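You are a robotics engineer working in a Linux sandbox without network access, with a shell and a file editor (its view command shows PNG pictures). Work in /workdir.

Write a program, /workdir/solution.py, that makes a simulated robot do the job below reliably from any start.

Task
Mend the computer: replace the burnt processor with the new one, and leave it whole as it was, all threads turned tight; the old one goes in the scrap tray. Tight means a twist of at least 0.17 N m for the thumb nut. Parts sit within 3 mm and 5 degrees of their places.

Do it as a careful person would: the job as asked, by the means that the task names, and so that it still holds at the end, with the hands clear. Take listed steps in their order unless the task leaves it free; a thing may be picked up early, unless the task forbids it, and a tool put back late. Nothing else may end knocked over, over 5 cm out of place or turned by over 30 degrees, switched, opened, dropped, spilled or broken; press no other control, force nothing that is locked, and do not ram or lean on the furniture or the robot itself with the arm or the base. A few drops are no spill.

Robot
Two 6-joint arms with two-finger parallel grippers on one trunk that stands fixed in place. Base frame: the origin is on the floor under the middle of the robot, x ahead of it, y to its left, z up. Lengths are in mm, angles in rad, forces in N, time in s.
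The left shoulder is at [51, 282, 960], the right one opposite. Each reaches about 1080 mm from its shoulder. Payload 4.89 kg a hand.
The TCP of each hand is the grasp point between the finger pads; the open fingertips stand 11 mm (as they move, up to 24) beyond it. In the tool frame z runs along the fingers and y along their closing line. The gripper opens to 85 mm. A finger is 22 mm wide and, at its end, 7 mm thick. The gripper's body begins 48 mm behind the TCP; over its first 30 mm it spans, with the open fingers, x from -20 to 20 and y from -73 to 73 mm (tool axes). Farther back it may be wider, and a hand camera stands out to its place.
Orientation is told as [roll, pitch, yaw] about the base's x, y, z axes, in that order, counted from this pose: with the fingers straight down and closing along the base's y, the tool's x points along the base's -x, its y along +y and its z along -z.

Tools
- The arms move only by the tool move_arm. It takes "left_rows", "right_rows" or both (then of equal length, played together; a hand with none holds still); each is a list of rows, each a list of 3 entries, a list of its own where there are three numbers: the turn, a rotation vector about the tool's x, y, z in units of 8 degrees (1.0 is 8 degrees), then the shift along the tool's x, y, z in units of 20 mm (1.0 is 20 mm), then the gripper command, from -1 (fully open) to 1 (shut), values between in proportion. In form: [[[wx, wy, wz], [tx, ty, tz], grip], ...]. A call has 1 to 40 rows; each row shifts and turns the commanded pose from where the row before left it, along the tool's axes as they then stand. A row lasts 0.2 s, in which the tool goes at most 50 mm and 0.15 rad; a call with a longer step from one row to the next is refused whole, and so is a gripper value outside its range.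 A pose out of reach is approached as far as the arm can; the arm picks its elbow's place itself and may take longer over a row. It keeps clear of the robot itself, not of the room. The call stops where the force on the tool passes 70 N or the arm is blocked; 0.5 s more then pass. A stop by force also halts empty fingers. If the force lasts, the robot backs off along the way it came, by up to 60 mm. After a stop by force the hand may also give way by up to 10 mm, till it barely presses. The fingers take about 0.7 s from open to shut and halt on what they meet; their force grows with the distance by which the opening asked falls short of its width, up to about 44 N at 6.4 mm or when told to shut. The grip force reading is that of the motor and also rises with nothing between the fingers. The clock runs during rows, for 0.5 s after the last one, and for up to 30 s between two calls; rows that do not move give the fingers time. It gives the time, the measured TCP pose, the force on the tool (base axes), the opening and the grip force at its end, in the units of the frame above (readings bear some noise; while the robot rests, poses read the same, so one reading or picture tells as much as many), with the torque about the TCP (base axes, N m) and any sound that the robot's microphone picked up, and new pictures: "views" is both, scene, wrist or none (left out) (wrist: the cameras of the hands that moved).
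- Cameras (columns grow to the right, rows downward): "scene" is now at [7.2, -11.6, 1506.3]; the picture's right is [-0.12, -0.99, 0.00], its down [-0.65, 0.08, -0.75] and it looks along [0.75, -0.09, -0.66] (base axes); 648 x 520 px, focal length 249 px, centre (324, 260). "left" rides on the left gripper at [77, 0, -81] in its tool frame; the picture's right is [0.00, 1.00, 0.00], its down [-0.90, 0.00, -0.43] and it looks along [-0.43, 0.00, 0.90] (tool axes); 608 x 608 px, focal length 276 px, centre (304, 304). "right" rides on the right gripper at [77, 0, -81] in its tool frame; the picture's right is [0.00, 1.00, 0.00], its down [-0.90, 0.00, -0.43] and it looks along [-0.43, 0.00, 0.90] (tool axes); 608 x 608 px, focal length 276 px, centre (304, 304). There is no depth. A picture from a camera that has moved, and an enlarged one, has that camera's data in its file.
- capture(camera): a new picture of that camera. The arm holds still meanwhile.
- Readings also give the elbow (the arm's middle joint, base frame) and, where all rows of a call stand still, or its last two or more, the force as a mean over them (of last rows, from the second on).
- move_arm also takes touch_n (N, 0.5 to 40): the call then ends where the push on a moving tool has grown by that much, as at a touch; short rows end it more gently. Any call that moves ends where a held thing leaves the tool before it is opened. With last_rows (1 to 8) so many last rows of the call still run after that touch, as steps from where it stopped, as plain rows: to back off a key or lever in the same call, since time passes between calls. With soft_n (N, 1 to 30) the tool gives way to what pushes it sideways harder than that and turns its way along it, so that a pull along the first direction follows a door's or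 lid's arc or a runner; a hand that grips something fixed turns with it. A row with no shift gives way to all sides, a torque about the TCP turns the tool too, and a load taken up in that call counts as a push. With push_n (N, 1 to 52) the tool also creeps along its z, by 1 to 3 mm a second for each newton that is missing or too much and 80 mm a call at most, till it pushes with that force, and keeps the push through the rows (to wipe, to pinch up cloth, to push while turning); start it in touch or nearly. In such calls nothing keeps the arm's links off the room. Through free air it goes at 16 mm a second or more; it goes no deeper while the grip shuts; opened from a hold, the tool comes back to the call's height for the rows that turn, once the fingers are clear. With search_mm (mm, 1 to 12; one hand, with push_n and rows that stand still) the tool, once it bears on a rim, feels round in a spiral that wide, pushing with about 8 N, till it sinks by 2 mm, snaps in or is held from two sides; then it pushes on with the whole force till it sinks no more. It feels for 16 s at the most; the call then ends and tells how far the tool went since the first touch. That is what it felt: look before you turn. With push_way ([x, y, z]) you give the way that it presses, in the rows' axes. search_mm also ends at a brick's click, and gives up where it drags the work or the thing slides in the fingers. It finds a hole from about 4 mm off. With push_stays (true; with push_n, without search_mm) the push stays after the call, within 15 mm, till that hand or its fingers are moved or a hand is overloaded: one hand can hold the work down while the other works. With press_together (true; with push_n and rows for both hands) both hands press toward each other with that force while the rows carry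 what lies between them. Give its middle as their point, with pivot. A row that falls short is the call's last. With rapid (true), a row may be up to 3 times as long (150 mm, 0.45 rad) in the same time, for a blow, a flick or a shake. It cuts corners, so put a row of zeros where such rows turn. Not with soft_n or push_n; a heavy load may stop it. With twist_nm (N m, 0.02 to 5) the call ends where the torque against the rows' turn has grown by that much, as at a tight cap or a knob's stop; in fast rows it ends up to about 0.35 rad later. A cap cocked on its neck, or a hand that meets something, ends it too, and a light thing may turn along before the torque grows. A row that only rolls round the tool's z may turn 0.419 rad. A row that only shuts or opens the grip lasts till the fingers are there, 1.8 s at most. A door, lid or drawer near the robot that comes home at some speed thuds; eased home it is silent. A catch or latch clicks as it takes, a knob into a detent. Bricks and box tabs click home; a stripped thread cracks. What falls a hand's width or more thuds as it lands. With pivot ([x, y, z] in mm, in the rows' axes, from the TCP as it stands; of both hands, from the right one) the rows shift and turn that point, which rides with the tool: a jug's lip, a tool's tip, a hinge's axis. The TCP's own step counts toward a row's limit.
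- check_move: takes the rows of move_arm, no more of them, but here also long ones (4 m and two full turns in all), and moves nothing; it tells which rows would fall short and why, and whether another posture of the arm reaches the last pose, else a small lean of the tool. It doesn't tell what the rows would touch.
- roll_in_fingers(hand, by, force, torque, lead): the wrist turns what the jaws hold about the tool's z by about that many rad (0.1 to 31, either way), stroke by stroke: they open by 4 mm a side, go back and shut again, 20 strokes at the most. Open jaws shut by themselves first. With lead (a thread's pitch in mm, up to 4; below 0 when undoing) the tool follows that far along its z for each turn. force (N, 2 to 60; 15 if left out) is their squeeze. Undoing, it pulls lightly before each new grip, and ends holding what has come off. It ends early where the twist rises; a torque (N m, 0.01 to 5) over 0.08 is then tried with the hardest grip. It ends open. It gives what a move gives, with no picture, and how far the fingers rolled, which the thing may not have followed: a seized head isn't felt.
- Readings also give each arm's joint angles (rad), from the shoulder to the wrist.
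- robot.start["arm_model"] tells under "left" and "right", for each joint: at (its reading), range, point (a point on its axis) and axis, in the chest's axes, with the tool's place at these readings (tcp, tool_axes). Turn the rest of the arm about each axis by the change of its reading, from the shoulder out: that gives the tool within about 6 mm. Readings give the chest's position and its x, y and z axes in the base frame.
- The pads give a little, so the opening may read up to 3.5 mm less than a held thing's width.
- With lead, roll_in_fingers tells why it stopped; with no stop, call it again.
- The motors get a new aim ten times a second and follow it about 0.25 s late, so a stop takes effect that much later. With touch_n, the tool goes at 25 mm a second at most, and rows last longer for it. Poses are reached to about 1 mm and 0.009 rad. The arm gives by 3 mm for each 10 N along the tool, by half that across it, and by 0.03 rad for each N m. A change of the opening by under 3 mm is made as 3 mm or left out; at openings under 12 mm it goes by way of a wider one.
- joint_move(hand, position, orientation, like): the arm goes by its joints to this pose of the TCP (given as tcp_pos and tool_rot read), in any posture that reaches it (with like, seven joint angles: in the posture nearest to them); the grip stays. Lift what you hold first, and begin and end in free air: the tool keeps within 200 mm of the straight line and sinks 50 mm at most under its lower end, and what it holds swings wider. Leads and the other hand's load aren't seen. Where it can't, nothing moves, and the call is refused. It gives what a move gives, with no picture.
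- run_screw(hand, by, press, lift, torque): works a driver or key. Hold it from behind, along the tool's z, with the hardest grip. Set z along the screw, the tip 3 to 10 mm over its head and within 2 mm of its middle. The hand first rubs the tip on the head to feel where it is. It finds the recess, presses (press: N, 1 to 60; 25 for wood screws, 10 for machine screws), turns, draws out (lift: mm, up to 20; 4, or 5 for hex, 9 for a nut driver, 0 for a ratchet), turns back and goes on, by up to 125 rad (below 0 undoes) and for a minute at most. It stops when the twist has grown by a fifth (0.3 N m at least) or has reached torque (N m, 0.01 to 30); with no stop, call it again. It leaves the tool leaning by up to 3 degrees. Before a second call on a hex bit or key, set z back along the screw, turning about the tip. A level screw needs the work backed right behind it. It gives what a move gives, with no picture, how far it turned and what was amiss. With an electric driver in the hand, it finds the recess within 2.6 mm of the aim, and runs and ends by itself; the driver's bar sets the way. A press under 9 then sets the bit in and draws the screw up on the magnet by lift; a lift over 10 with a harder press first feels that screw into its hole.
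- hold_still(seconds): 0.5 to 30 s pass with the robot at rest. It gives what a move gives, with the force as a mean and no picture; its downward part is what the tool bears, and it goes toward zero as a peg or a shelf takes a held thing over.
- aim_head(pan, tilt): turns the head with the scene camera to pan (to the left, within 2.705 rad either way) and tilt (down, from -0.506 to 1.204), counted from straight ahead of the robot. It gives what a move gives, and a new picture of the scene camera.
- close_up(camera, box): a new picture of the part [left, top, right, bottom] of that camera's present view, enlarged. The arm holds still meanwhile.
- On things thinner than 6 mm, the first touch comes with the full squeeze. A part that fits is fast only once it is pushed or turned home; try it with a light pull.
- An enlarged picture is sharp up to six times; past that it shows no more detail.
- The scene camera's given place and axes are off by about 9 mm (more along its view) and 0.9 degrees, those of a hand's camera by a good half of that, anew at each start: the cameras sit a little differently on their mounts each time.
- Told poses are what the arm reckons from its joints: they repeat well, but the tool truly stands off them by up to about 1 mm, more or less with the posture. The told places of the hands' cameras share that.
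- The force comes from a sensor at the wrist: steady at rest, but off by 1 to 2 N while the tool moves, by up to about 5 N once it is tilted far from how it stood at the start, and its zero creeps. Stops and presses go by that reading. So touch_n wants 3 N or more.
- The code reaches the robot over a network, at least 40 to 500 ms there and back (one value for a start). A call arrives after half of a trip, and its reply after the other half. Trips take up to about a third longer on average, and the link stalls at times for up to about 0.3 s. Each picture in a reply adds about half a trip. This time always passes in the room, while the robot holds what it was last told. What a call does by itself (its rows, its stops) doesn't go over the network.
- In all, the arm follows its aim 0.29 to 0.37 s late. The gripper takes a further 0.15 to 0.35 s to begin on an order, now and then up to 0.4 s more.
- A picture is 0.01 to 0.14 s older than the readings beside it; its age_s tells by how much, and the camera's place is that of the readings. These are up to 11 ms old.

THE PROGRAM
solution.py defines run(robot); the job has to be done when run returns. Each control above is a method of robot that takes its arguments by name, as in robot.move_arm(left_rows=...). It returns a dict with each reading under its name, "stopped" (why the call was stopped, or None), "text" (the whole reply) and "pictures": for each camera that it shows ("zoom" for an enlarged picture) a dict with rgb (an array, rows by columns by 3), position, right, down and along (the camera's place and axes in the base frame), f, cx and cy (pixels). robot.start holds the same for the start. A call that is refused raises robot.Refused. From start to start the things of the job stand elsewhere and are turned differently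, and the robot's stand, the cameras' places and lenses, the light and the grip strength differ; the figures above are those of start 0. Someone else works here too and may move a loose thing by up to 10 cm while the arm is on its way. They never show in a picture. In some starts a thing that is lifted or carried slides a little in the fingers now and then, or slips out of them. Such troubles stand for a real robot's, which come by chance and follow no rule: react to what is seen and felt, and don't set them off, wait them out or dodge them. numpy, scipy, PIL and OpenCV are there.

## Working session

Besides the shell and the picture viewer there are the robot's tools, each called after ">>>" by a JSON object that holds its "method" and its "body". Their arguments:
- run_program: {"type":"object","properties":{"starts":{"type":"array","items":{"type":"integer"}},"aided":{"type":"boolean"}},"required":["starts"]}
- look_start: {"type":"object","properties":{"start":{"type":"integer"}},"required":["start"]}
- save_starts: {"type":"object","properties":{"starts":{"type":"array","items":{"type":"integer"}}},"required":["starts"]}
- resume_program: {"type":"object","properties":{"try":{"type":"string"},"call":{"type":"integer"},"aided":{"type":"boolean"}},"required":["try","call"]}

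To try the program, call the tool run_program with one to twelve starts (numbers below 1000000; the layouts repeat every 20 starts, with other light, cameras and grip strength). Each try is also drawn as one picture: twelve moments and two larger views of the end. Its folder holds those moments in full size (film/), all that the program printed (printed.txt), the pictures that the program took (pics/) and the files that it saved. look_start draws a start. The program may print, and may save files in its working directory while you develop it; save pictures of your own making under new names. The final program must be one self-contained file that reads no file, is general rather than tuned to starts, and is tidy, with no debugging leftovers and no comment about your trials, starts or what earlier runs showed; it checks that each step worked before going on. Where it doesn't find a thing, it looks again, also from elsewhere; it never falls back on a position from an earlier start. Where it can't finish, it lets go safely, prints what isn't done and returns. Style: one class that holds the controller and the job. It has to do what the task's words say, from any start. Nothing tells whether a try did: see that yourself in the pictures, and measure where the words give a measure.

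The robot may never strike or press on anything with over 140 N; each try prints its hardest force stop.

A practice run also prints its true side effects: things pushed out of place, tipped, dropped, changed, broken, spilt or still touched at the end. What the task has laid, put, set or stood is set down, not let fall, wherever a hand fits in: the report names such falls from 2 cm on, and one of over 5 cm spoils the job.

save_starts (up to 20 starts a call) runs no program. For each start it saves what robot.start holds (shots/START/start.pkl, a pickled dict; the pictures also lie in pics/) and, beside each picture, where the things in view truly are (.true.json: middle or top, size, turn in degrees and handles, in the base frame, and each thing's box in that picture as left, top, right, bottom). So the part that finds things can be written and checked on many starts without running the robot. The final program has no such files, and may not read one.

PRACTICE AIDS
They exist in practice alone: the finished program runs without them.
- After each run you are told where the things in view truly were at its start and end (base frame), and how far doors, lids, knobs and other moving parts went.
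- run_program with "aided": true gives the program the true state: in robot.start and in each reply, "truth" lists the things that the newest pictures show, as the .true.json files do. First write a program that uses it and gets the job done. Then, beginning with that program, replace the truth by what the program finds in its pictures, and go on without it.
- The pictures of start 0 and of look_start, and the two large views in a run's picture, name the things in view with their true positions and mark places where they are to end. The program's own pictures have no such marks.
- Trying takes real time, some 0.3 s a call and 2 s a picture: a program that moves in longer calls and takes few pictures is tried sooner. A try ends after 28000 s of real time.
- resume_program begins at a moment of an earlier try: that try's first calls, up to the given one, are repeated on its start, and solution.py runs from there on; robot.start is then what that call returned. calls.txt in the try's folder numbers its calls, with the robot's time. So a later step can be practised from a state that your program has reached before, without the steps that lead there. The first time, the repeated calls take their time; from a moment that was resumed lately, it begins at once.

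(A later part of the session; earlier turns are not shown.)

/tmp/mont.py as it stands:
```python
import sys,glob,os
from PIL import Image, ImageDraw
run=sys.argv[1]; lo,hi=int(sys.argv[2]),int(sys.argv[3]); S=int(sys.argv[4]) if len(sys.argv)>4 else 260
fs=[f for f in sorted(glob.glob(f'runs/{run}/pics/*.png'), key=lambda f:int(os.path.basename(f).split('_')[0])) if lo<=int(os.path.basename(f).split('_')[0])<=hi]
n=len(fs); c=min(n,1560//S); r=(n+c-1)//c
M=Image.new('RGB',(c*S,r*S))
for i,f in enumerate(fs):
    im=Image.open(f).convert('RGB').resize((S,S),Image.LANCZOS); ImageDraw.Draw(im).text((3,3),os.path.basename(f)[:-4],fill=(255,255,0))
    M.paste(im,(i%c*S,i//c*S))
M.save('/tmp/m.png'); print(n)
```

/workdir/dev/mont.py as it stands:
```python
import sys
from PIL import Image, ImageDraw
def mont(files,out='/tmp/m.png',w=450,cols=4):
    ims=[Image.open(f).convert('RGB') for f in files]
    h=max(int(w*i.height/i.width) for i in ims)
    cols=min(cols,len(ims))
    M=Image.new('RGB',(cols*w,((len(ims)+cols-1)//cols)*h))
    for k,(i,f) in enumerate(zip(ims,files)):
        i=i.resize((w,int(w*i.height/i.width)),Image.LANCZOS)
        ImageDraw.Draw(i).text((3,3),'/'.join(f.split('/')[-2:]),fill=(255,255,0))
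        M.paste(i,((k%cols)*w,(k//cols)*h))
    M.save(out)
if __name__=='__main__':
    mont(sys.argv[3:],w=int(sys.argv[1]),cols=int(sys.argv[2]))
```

View /tmp/m.png

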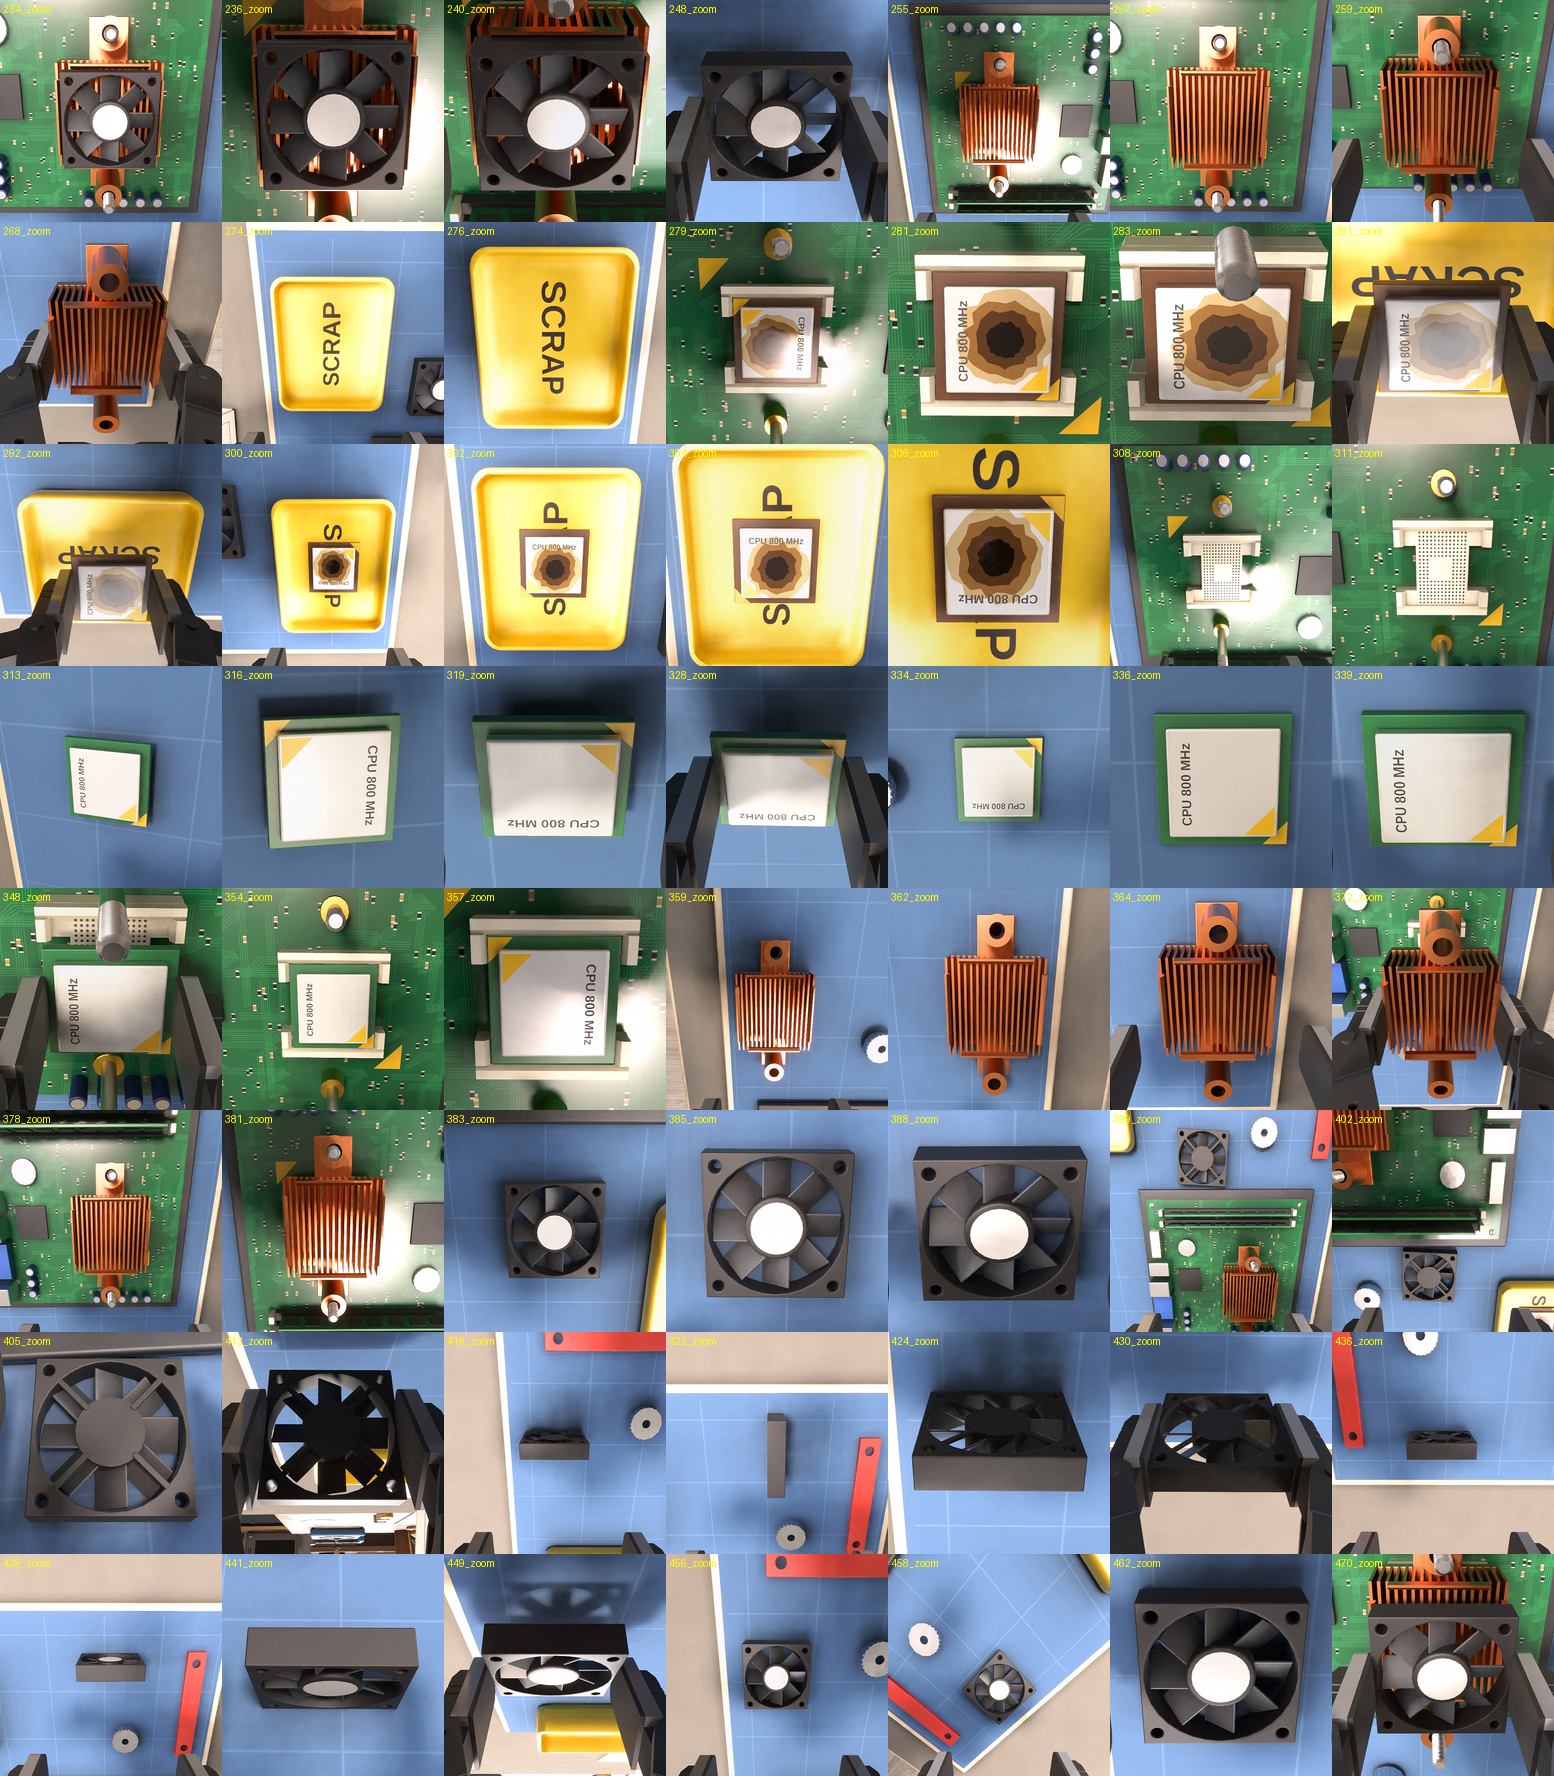

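>>> {"method": "run_program", "body": {"starts": [212,213,214,215,216,217,218,219,326,329,332,335], "aided": false}}

```text
start 212: the program ran to its end; ended at 1035 s after 530 calls; force stops 0; side effects: none; picture: runs/034_start212/film.png
truly, at the start (base frame, mm): new processor middle [905.0, 100.0, 760.0], turned -90.0 degrees; copper cooler middle [755.0, -70.0, 798.0], turned -90.0 degrees; cooler fan middle [755.0, -70.0, 811.0], turned -90.0 degrees; clamp bar middle [755.0, -70.0, 821.0], turned -90.0 degrees; thumb nut middle [755.0, -28.0, 831.0], turned -90.0 degrees; thumb nut middle [755.0, -112.0, 831.0], turned -90.0 degrees; retro scrap top [915.0, -260.0, 753.0], turned -90.0 degrees; scrap tray middle [915.0, -260.0, 760.0], turned -90.0 degrees
truly, at the end (base frame, mm): new processor middle [754.0, -70.0, 776.0], turned -91.0 degrees; copper cooler middle [755.0, -69.0, 798.0], turned -90.0 degrees; cooler fan middle [755.0, -69.0, 811.0], turned -90.0 degrees; clamp bar middle [754.0, -70.0, 821.0], turned -90.0 degrees; thumb nut middle [755.0, -28.0, 831.0], turned -72.0 degrees; thumb nut middle [755.0, -112.0, 831.0], turned 35.0 degrees; burnt processor middle [913.0, -259.0, 756.0], turned -180.0 degrees; retro scrap top [915.0, -260.0, 753.0], turned -90.0 degrees
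Done: find the computer, the new processor and the tray
Done: take off the second nut
Done: take off the first nut
Done: take off the clamp bar
Done: take off the fan
Done: take off the cooler
Done: scrap the burnt processor
Done: read the mark of the socket
Done: fit the new processor
Done: put back the cooler
Done: put back the fan
Done: put back the clamp bar
Done: put back the first nut
Done: put back the second nut
Done: tighten the first nut
Done: tighten the second nut
Done: see that the burnt processor is still in the tray

start 213: the program ran to its end; ended at 1061 s after 528 calls; force stops 0; side effects: none; picture: runs/034_start213/film.png
truly, at the start (base frame, mm): new processor middle [905.0, 150.0, 760.0], turned -90.0 degrees; copper cooler middle [755.0, -20.0, 798.0], turned -90.0 degrees; cooler fan middle [755.0, -20.0, 811.0], turned -90.0 degrees; clamp bar middle [755.0, -20.0, 821.0], turned -90.0 degrees; thumb nut middle [755.0, 22.0, 831.0], turned -90.0 degrees; thumb nut middle [755.0, -62.0, 831.0], turned -90.0 degrees; retro scrap top [915.0, -210.0, 753.0], turned -90.0 degrees
truly, at the end (base frame, mm): new processor middle [755.0, -20.0, 776.0], turned -90.0 degrees; copper cooler middle [755.0, -20.0, 798.0], turned -90.0 degrees; cooler fan middle [755.0, -19.0, 811.0], turned -90.0 degrees; clamp bar middle [756.0, -20.0, 821.0], turned -90.0 degrees; thumb nut middle [755.0, 22.0, 831.0], turned 48.0 degrees; thumb nut middle [755.0, -62.0, 831.0], turned -130.0 degrees; burnt processor middle [914.0, -210.0, 756.0], turned -180.0 degrees; retro scrap top [915.0, -210.0, 753.0], turned -90.0 degrees
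Done: find the computer, the new processor and the tray
Done: take off the second nut
Done: take off the first nut
Done: take off the clamp bar
Done: take off the fan
Done: take off the cooler
Done: scrap the burnt processor
Done: read the mark of the socket
Done: fit the new processor
Done: put back the cooler
Done: put back the fan
Done: put back the clamp bar
Done: put back the first nut
Done: put back the second nut
Done: tighten the first nut
Done: tighten the second nut
Done: see that the burnt processor is still in the tray

start 214: the program ran to its end; ended at 1054 s after 537 calls; force stops 0; side effects: none; picture: runs/034_start214/film.png
truly, at the start (base frame, mm): new processor middle [905.0, 200.0, 760.0], turned -90.0 degrees; copper cooler middle [755.0, 30.0, 798.0], turned -90.0 degrees; cooler fan middle [755.0, 30.0, 811.0], turned -90.0 degrees; clamp bar middle [755.0, 30.0, 821.0], turned -90.0 degrees; thumb nut middle [755.0, 72.0, 831.0], turned -90.0 degrees; thumb nut middle [755.0, -12.0, 831.0], turned -90.0 degrees; retro scrap top [915.0, -160.0, 753.0], turned -90.0 degrees; computer mainboard middle [780.0, 20.0, 791.0], turned -90.0 degrees; computer work board middle [815.0, 30.0, 748.0], turned -90.0 degrees
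truly, at the end (base frame, mm): new processor middle [755.0, 31.0, 776.0], turned -90.0 degrees; copper cooler middle [755.0, 30.0, 798.0], turned -90.0 degrees; cooler fan middle [755.0, 30.0, 811.0], turned -90.0 degrees; clamp bar middle [755.0, 30.0, 821.0], turned -90.0 degrees; thumb nut middle [755.0, 73.0, 831.0], turned 54.0 degrees; thumb nut middle [755.0, -11.0, 831.0], turned -31.0 degrees; burnt processor middle [915.0, -161.0, 756.0], turned 0.0 degrees; retro scrap top [915.0, -160.0, 753.0], turned -90.0 degrees
Done: find the computer, the new processor and the tray
Done: take off the second nut
Done: take off the first nut
Done: take off the clamp bar
Done: take off the fan
Done: take off the cooler
Done: scrap the burnt processor
Done: read the mark of the socket
Done: fit the new processor
Done: put back the cooler
Done: put back the fan
Done: put back the clamp bar
Done: put back the first nut
Done: put back the second nut
Done: tighten the first nut
Done: tighten the second nut
Done: see that the burnt processor is still in the tray

start 215: the program ran to its end; ended at 1084 s after 549 calls; force stops 0; side effects: none; picture: runs/034_start215/film.png
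truly, at the start (base frame, mm): new processor middle [905.0, 50.0, 760.0], turned -90.0 degrees; copper cooler middle [755.0, -120.0, 798.0], turned -90.0 degrees; cooler fan middle [755.0, -120.0, 811.0], turned -90.0 degrees; clamp bar middle [755.0, -120.0, 821.0], turned -90.0 degrees; thumb nut middle [755.0, -78.0, 831.0], turned -90.0 degrees; thumb nut middle [755.0, -162.0, 831.0], turned -90.0 degrees; retro scrap top [915.0, -310.0, 753.0], turned -90.0 degrees; computer mainboard middle [780.0, -130.0, 791.0], turned -90.0 degrees; scrap tray middle [915.0, -310.0, 760.0], turned -90.0 degrees; computer work board middle [815.0, -120.0, 748.0], turned -90.0 degrees
truly, at the end (base frame, mm): new processor middle [755.0, -120.0, 776.0], turned -90.0 degrees; copper cooler middle [755.0, -120.0, 798.0], turned -90.0 degrees; cooler fan middle [755.0, -120.0, 811.0], turned -91.0 degrees; clamp bar middle [754.0, -120.0, 821.0], turned -90.0 degrees; thumb nut middle [755.0, -78.0, 831.0], turned -126.0 degrees; thumb nut middle [755.0, -162.0, 831.0], turned -68.0 degrees; burnt processor middle [915.0, -310.0, 756.0], turned 180.0 degrees; retro scrap top [915.0, -310.0, 753.0], turned -90.0 degrees
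Done: find the computer, the new processor and the tray
Done: take off the second nut
Done: take off the first nut
Done: take off the clamp bar
Done: take off the fan
Done: take off the cooler
Done: scrap the burnt processor
Done: read the mark of the socket
Done: fit the new processor
Done: put back the cooler
Done: put back the fan
Done: put back the clamp bar
Done: put back the first nut
Done: put back the second nut
Done: tighten the first nut
Done: tighten the second nut
Done: see that the burnt processor is still in the tray

start 216: the program ran to its end; ended at 1197 s after 588 calls; force stops 0; side effects: none; picture: runs/034_start216/film.png
truly, at the start (base frame, mm): new processor middle [905.0, 50.0, 760.0], turned -90.0 degrees; copper cooler middle [755.0, -120.0, 798.0], turned -90.0 degrees; cooler fan middle [755.0, -120.0, 811.0], turned -90.0 degrees; clamp bar middle [755.0, -120.0, 821.0], turned -90.0 degrees; thumb nut middle [755.0, -78.0, 831.0], turned -90.0 degrees; thumb nut middle [755.0, -162.0, 831.0], turned -90.0 degrees; retro scrap top [915.0, -310.0, 753.0], turned -90.0 degrees; computer mainboard middle [780.0, -130.0, 791.0], turned -90.0 degrees; scrap tray middle [915.0, -310.0, 760.0], turned -90.0 degrees; computer work board middle [815.0, -120.0, 748.0], turned -90.0 degrees
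truly, at the end (base frame, mm): new processor middle [755.0, -120.0, 776.0], turned -90.0 degrees; copper cooler middle [756.0, -119.0, 798.0], turned -90.0 degrees; cooler fan middle [755.0, -119.0, 811.0], turned -90.0 degrees; clamp bar middle [755.0, -120.0, 821.0], turned -90.0 degrees; thumb nut middle [755.0, -78.0, 831.0], turned -127.0 degrees; thumb nut middle [756.0, -162.0, 831.0], turned -60.0 degrees; burnt processor middle [916.0, -310.0, 756.0], turned 180.0 degrees; retro scrap top [915.0, -310.0, 753.0], turned -90.0 degrees
Done: find the computer, the new processor and the tray
Done: take off the second nut
Done: take off the first nut
Done: take off the clamp bar
Done: take off the fan
Done: take off the cooler
Done: scrap the burnt processor
Done: read the mark of the socket
The new processor has slipped out of the fingers.
The new processor has slipped out of the fingers.
Looking for the new processor.
Done: fit the new processor
Done: put back the cooler
Done: put back the fan
Done: put back the clamp bar
Done: put back the first nut
Done: put back the second nut
Done: tighten the first nut
Done: tighten the second nut
Done: see that the burnt processor is still in the tray

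start 217: the program ran to its end; ended at 1113 s after 536 calls; force stops 0; side effects: none; picture: runs/034_start217/film.png
truly, at the start (base frame, mm): new processor middle [905.0, 150.0, 760.0], turned -90.0 degrees; copper cooler middle [755.0, -20.0, 798.0], turned -90.0 degrees; cooler fan middle [755.0, -20.0, 811.0], turned -90.0 degrees; clamp bar middle [755.0, -20.0, 821.0], turned -90.0 degrees; thumb nut middle [755.0, 22.0, 831.0], turned -90.0 degrees; thumb nut middle [755.0, -62.0, 831.0], turned -90.0 degrees; retro scrap top [915.0, -210.0, 753.0], turned -90.0 degrees; computer mainboard middle [780.0, -30.0, 791.0], turned -90.0 degrees; computer work board middle [815.0, -20.0, 748.0], turned -90.0 degrees
truly, at the end (base frame, mm): new processor middle [755.0, -20.0, 776.0], turned -91.0 degrees; copper cooler middle [755.0, -20.0, 798.0], turned -90.0 degrees; cooler fan middle [755.0, -20.0, 811.0], turned -90.0 degrees; clamp bar middle [756.0, -20.0, 821.0], turned -90.0 degrees; thumb nut middle [755.0, 22.0, 831.0], turned -131.0 degrees; thumb nut middle [755.0, -62.0, 831.0], turned 35.0 degrees; burnt processor middle [915.0, -210.0, 756.0], turned -180.0 degrees; retro scrap top [915.0, -210.0, 753.0], turned -90.0 degrees
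Done: find the computer, the new processor and the tray
Done: take off the second nut
Done: take off the first nut
Done: take off the clamp bar
Done: take off the fan
Done: take off the cooler
Done: scrap the burnt processor
Done: read the mark of the socket
Done: fit the new processor
Done: put back the cooler
Done: put back the fan
Done: put back the clamp bar
Done: put back the first nut
Done: put back the second nut
Done: tighten the first nut
Done: tighten the second nut
Done: see that the burnt processor is still in the tray

start 218: the program ran to its end; ended at 1234 s after 577 calls; force stops 0; side effects: none; picture: runs/034_start218/film.png
truly, at the start (base frame, mm): new processor middle [905.0, 150.0, 760.0], turned -90.0 degrees; copper cooler middle [755.0, -20.0, 798.0], turned -90.0 degrees; cooler fan middle [755.0, -20.0, 811.0], turned -90.0 degrees; clamp bar middle [755.0, -20.0, 821.0], turned -90.0 degrees; thumb nut middle [755.0, 22.0, 831.0], turned -90.0 degrees; thumb nut middle [755.0, -62.0, 831.0], turned -90.0 degrees; retro scrap top [915.0, -210.0, 753.0], turned -90.0 degrees; scrap tray middle [915.0, -210.0, 760.0], turned -90.0 degrees; computer mainboard middle [780.0, -30.0, 791.0], turned -90.0 degrees
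truly, at the end (base frame, mm): new processor middle [754.0, -18.0, 776.0], turned -94.0 degrees; copper cooler middle [753.0, -18.0, 798.0], turned -94.0 degrees; cooler fan middle [753.0, -17.0, 811.0], turned -94.0 degrees; clamp bar middle [754.0, -17.0, 821.0], turned -93.0 degrees; thumb nut middle [756.0, 25.0, 831.0], turned 54.0 degrees; thumb nut middle [751.0, -59.0, 831.0], turned -128.0 degrees; burnt processor middle [914.0, -210.0, 756.0], turned -179.0 degrees; retro scrap top [915.0, -210.0, 753.0], turned -90.0 degrees
Done: find the computer, the new processor and the tray
Done: take off the second nut
Done: take off the first nut
Done: take off the clamp bar
Done: take off the fan
Done: take off the cooler
Done: scrap the burnt processor
Done: read the mark of the socket
The new processor has slipped out of the fingers.
The new processor has slipped out of the fingers.
Done: fit the new processor
Done: put back the cooler
Done: put back the fan
Done: put back the clamp bar
Done: put back the first nut
Done: put back the second nut
Done: tighten the first nut
Done: tighten the second nut
Done: see that the burnt processor is still in the tray

start 219: the program ran to its end; ended at 1073 s after 529 calls; force stops 0; side effects: none; picture: runs/034_start219/film.png
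truly, at the start (base frame, mm): new processor middle [905.0, 150.0, 760.0], turned -90.0 degrees; copper cooler middle [755.0, -20.0, 798.0], turned -90.0 degrees; cooler fan middle [755.0, -20.0, 811.0], turned -90.0 degrees; clamp bar middle [755.0, -20.0, 821.0], turned -90.0 degrees; thumb nut middle [755.0, 22.0, 831.0], turned -90.0 degrees; thumb nut middle [755.0, -62.0, 831.0], turned -90.0 degrees; retro scrap top [915.0, -210.0, 753.0], turned -90.0 degrees; computer mainboard middle [780.0, -30.0, 791.0], turned -90.0 degrees; scrap tray middle [915.0, -210.0, 760.0], turned -90.0 degrees; computer work board middle [815.0, -20.0, 748.0], turned -90.0 degrees
truly, at the end (base frame, mm): new processor middle [755.0, -20.0, 776.0], turned -90.0 degrees; copper cooler middle [755.0, -20.0, 798.0], turned -90.0 degrees; cooler fan middle [755.0, -20.0, 811.0], turned -90.0 degrees; clamp bar middle [755.0, -20.0, 821.0], turned -90.0 degrees; thumb nut middle [755.0, 22.0, 831.0], turned -128.0 degrees; thumb nut middle [755.0, -62.0, 831.0], turned 55.0 degrees; burnt processor middle [915.0, -211.0, 756.0], turned 180.0 degrees; retro scrap top [915.0, -210.0, 753.0], turned -90.0 degrees
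Done: find the computer, the new processor and the tray
Done: take off the second nut
Done: take off the first nut
Done: take off the clamp bar
Done: take off the fan
Done: take off the cooler
Done: scrap the burnt processor
Done: read the mark of the socket
Done: fit the new processor
Done: put back the cooler
Done: put back the fan
Done: put back the clamp bar
Done: put back the first nut
Done: put back the second nut
Done: tighten the first nut
Done: tighten the second nut
Done: see that the burnt processor is still in the tray

start 326: the program ran to its end; ended at 1083 s after 537 calls; force stops 0; side effects: none; picture: runs/034_start326/film.png
truly, at the start (base frame, mm): new processor middle [905.0, 150.0, 760.0], turned -90.0 degrees; copper cooler middle [755.0, -20.0, 798.0], turned -90.0 degrees; cooler fan middle [755.0, -20.0, 811.0], turned -90.0 degrees; clamp bar middle [755.0, -20.0, 821.0], turned -90.0 degrees; thumb nut middle [755.0, 22.0, 831.0], turned -90.0 degrees; thumb nut middle [755.0, -62.0, 831.0], turned -90.0 degrees; retro scrap top [915.0, -210.0, 753.0], turned -90.0 degrees; computer mainboard middle [780.0, -30.0, 791.0], turned -90.0 degrees; computer work board middle [815.0, -20.0, 748.0], turned -90.0 degrees
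truly, at the end (base frame, mm): new processor middle [756.0, -20.0, 776.0], turned -90.0 degrees; copper cooler middle [755.0, -20.0, 798.0], turned -90.0 degrees; cooler fan middle [755.0, -19.0, 811.0], turned -90.0 degrees; clamp bar middle [756.0, -20.0, 821.0], turned -90.0 degrees; thumb nut middle [755.0, 22.0, 831.0], turned -132.0 degrees; thumb nut middle [755.0, -62.0, 831.0], turned -132.0 degrees; burnt processor middle [915.0, -210.0, 756.0], turned 180.0 degrees; retro scrap top [915.0, -210.0, 753.0], turned -90.0 degrees
Done: find the computer, the new processor and the tray
Done: take off the second nut
Done: take off the first nut
Done: take off the clamp bar
Done: take off the fan
Done: take off the cooler
Done: scrap the burnt processor
Done: read the mark of the socket
Done: fit the new processor
Done: put back the cooler
Done: put back the fan
Done: put back the clamp bar
Done: put back the first nut
Done: put back the second nut
Done: tighten the first nut
Done: tighten the second nut
Done: see that the burnt processor is still in the tray

start 329: the program ran to its end; ended at 997 s after 528 calls; force stops 0; side effects: none; picture: runs/034_start329/film.png
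truly, at the start (base frame, mm): new processor middle [905.0, 100.0, 760.0], turned -90.0 degrees; copper cooler middle [755.0, -70.0, 798.0], turned -90.0 degrees; cooler fan middle [755.0, -70.0, 811.0], turned -90.0 degrees; clamp bar middle [755.0, -70.0, 821.0], turned -90.0 degrees; thumb nut middle [755.0, -28.0, 831.0], turned -90.0 degrees; thumb nut middle [755.0, -112.0, 831.0], turned -90.0 degrees; retro scrap top [915.0, -260.0, 753.0], turned -90.0 degrees; scrap tray middle [915.0, -260.0, 760.0], turned -90.0 degrees; computer mainboard middle [780.0, -80.0, 791.0], turned -90.0 degrees; computer work board middle [815.0, -70.0, 748.0], turned -90.0 degrees
truly, at the end (base frame, mm): new processor middle [754.0, -71.0, 776.0], turned -90.0 degrees; copper cooler middle [755.0, -71.0, 798.0], turned -90.0 degrees; cooler fan middle [754.0, -71.0, 811.0], turned -90.0 degrees; clamp bar middle [754.0, -70.0, 821.0], turned -90.0 degrees; thumb nut middle [754.0, -28.0, 831.0], turned -76.0 degrees; thumb nut middle [754.0, -112.0, 831.0], turned 38.0 degrees; burnt processor middle [914.0, -260.0, 756.0], turned 180.0 degrees; retro scrap top [915.0, -260.0, 753.0], turned -90.0 degrees
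Done: find the computer, the new processor and the tray
Done: take off the second nut
Done: take off the first nut
Done: take off the clamp bar
Done: take off the fan
Done: take off the cooler
Done: scrap the burnt processor
Done: read the mark of the socket
Done: fit the new processor
Done: put back the cooler
Done: put back the fan
Done: put back the clamp bar
Done: put back the first nut
Done: put back the second nut
Done: tighten the first nut
Done: tighten the second nut
Done: see that the burnt processor is still in the tray

start 332: the program ran to its end; ended at 979 s after 529 calls; force stops 0; side effects: none; picture: runs/034_start332/film.png
truly, at the start (base frame, mm): new processor middle [905.0, 100.0, 760.0], turned -90.0 degrees; copper cooler middle [755.0, -70.0, 798.0], turned -90.0 degrees; cooler fan middle [755.0, -70.0, 811.0], turned -90.0 degrees; clamp bar middle [755.0, -70.0, 821.0], turned -90.0 degrees; thumb nut middle [755.0, -28.0, 831.0], turned -90.0 degrees; thumb nut middle [755.0, -112.0, 831.0], turned -90.0 degrees; retro scrap top [915.0, -260.0, 753.0], turned -90.0 degrees
truly, at the end (base frame, mm): new processor middle [755.0, -70.0, 776.0], turned -90.0 degrees; copper cooler middle [755.0, -71.0, 798.0], turned -90.0 degrees; cooler fan middle [755.0, -71.0, 811.0], turned -90.0 degrees; clamp bar middle [755.0, -70.0, 821.0], turned -90.0 degrees; thumb nut middle [754.0, -28.0, 831.0], turned -77.0 degrees; thumb nut middle [755.0, -112.0, 831.0], turned 51.0 degrees; burnt processor middle [915.0, -260.0, 756.0], turned -180.0 degrees; retro scrap top [915.0, -260.0, 753.0], turned -90.0 degrees
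Done: find the computer, the new processor and the tray
Done: take off the second nut
Done: take off the first nut
Done: take off the clamp bar
Done: take off the fan
Done: take off the cooler
Done: scrap the burnt processor
Done: read the mark of the socket
Done: fit the new processor
Done: put back the cooler
Done: put back the fan
Done: put back the clamp bar
Done: put back the first nut
Done: put back the second nut
Done: tighten the first nut
Done: tighten the second nut
Done: see that the burnt processor is still in the tray

start 335: the program ran to its end; ended at 1127 s after 544 calls; force stops 0; side effects: none; picture: runs/034_start335/film.png
truly, at the start (base frame, mm): new processor middle [905.0, 50.0, 760.0], turned -90.0 degrees; copper cooler middle [755.0, -120.0, 798.0], turned -90.0 degrees; cooler fan middle [755.0, -120.0, 811.0], turned -90.0 degrees; clamp bar middle [755.0, -120.0, 821.0], turned -90.0 degrees; thumb nut middle [755.0, -78.0, 831.0], turned -90.0 degrees; thumb nut middle [755.0, -162.0, 831.0], turned -90.0 degrees; retro scrap top [915.0, -310.0, 753.0], turned -90.0 degrees; computer mainboard middle [780.0, -130.0, 791.0], turned -90.0 degrees; scrap tray middle [915.0, -310.0, 760.0], turned -90.0 degrees
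truly, at the end (base frame, mm): new processor middle [755.0, -120.0, 776.0], turned -90.0 degrees; copper cooler middle [755.0, -120.0, 798.0], turned -90.0 degrees; cooler fan middle [755.0, -121.0, 811.0], turned -90.0 degrees; clamp bar middle [755.0, -120.0, 821.0], turned -90.0 degrees; thumb nut middle [755.0, -78.0, 831.0], turned -130.0 degrees; thumb nut middle [755.0, -162.0, 831.0], turned -84.0 degrees; burnt processor middle [916.0, -309.0, 756.0], turned -180.0 degrees; retro scrap top [915.0, -310.0, 753.0], turned -90.0 degrees
Done: find the computer, the new processor and the tray
Done: take off the second nut
Done: take off the first nut
Done: take off the clamp bar
Done: take off the fan
Done: take off the cooler
Done: scrap the burnt processor
Done: read the mark of the socket
Done: fit the new processor
Done: put back the cooler
Done: put back the fan
Done: put back the clamp bar
Done: put back the first nut
Done: put back the second nut
Done: tighten the first nut
Done: tighten the second nut
Done: see that the burnt processor is still in the tray
```

```bash
cd /workdir && sed -n 300,420p runs/034_start218/calls.txt | tr '\n' ';' | cut -c1-4000; python3 /tmp/mont.py 034_start218 300 420 260
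```

```text
300 647.8 s close_up;301 652.4 s move_arm;302 652.7 s close_up;303 659.1 s move_arm;304 660.2 s move_arm;305 660.5 s close_up;306 662.3 s move_arm;307 665.1 s move_arm;308 666.7 s move_arm;309 668.2 s move_arm;310 670.0 s move_arm;311 671.2 s move_arm;312 674.5 s move_arm;313 675.6 s move_arm;314 677.6 s move_arm;315 678.9 s move_arm;316 680.7 s move_arm;317 680.9 s close_up;318 685.6 s move_arm;319 685.8 s close_up;320 690.5 s move_arm;321 690.8 s close_up;322 695.0 s move_arm;323 695.4 s close_up;324 697.5 s move_arm;325 697.9 s close_up;326 699.7 s move_arm;327 703.8 s move_arm;328 706.1 s move_arm;329 707.5 s move_arm;330 709.1 s move_arm;331 711.6 s move_arm;332 712.8 s move_arm;333 713.1 s close_up;334 714.9 s move_arm;335 721.0 s move_arm;336 722.5 s move_arm;337 740.1 s move_arm;338 744.1 s move_arm;339 745.4 s move_arm;340 751.2 s move_arm;341 751.5 s close_up;342 755.6 s move_arm;343 755.9 s close_up;344 760.4 s move_arm;345 761.5 s move_arm;346 761.8 s close_up;347 763.6 s move_arm;348 764.8 s move_arm;349 766.0 s move_arm;350 766.3 s close_up;351 768.5 s move_arm;352 775.2 s move_arm;353 776.8 s move_arm;354 778.2 s move_arm;355 780.0 s move_arm;356 780.2 s close_up;357 786.4 s move_arm;358 786.6 s close_up;359 792.0 s move_arm;360 796.3 s move_arm;361 796.6 s close_up;362 800.5 s move_arm;363 800.8 s close_up;364 803.2 s move_arm;365 805.0 s move_arm;366 805.2 s close_up;367 807.1 s move_arm;368 809.5 s move_arm;369 811.8 s move_arm;370 813.2 s move_arm;371 814.7 s move_arm;372 817.1 s move_arm;373 819.3 s move_arm;374 819.6 s close_up;375 821.7 s move_arm;376 824.0 s move_arm;377 825.6 s move_arm;378 826.8 s move_arm;379 828.6 s move_arm;380 828.8 s close_up;381 832.6 s move_arm;382 832.9 s close_up;383 836.3 s move_arm;384 836.6 s close_up;385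 840.3 s move_arm;386 840.6 s close_up;387 842.8 s move_arm;388 844.6 s move_arm;389 844.9 s close_up;390 846.5 s move_arm;391 849.0 s move_arm;392 850.5 s move_arm;393 851.9 s move_arm;394 853.3 s move_arm;395 855.9 s move_arm;396 857.1 s move_arm;397 857.4 s close_up;398 859.2 s move_arm;399 862.8 s move_arm;400 864.3 s move_arm;401 865.6 s move_arm;402 867.6 s move_arm;403 867.9 s close_up;404 871.6 s move_arm;405 871.9 s close_up;406 877.2 s move_arm;407 881.6 s move_arm;408 881.9 s close_up;409 885.6 s move_arm;410 885.9 s close_up;411 888.5 s move_arm;412 889.9 s move_arm;413 890.2 s close_up;414 891.9 s move_arm;415 894.7 s move_arm;416 896.3 s move_arm;417 897.7 s move_arm;418 899.1 s move_arm;419 905.9 s move_arm;420 907.0 s move_arm;
32
```

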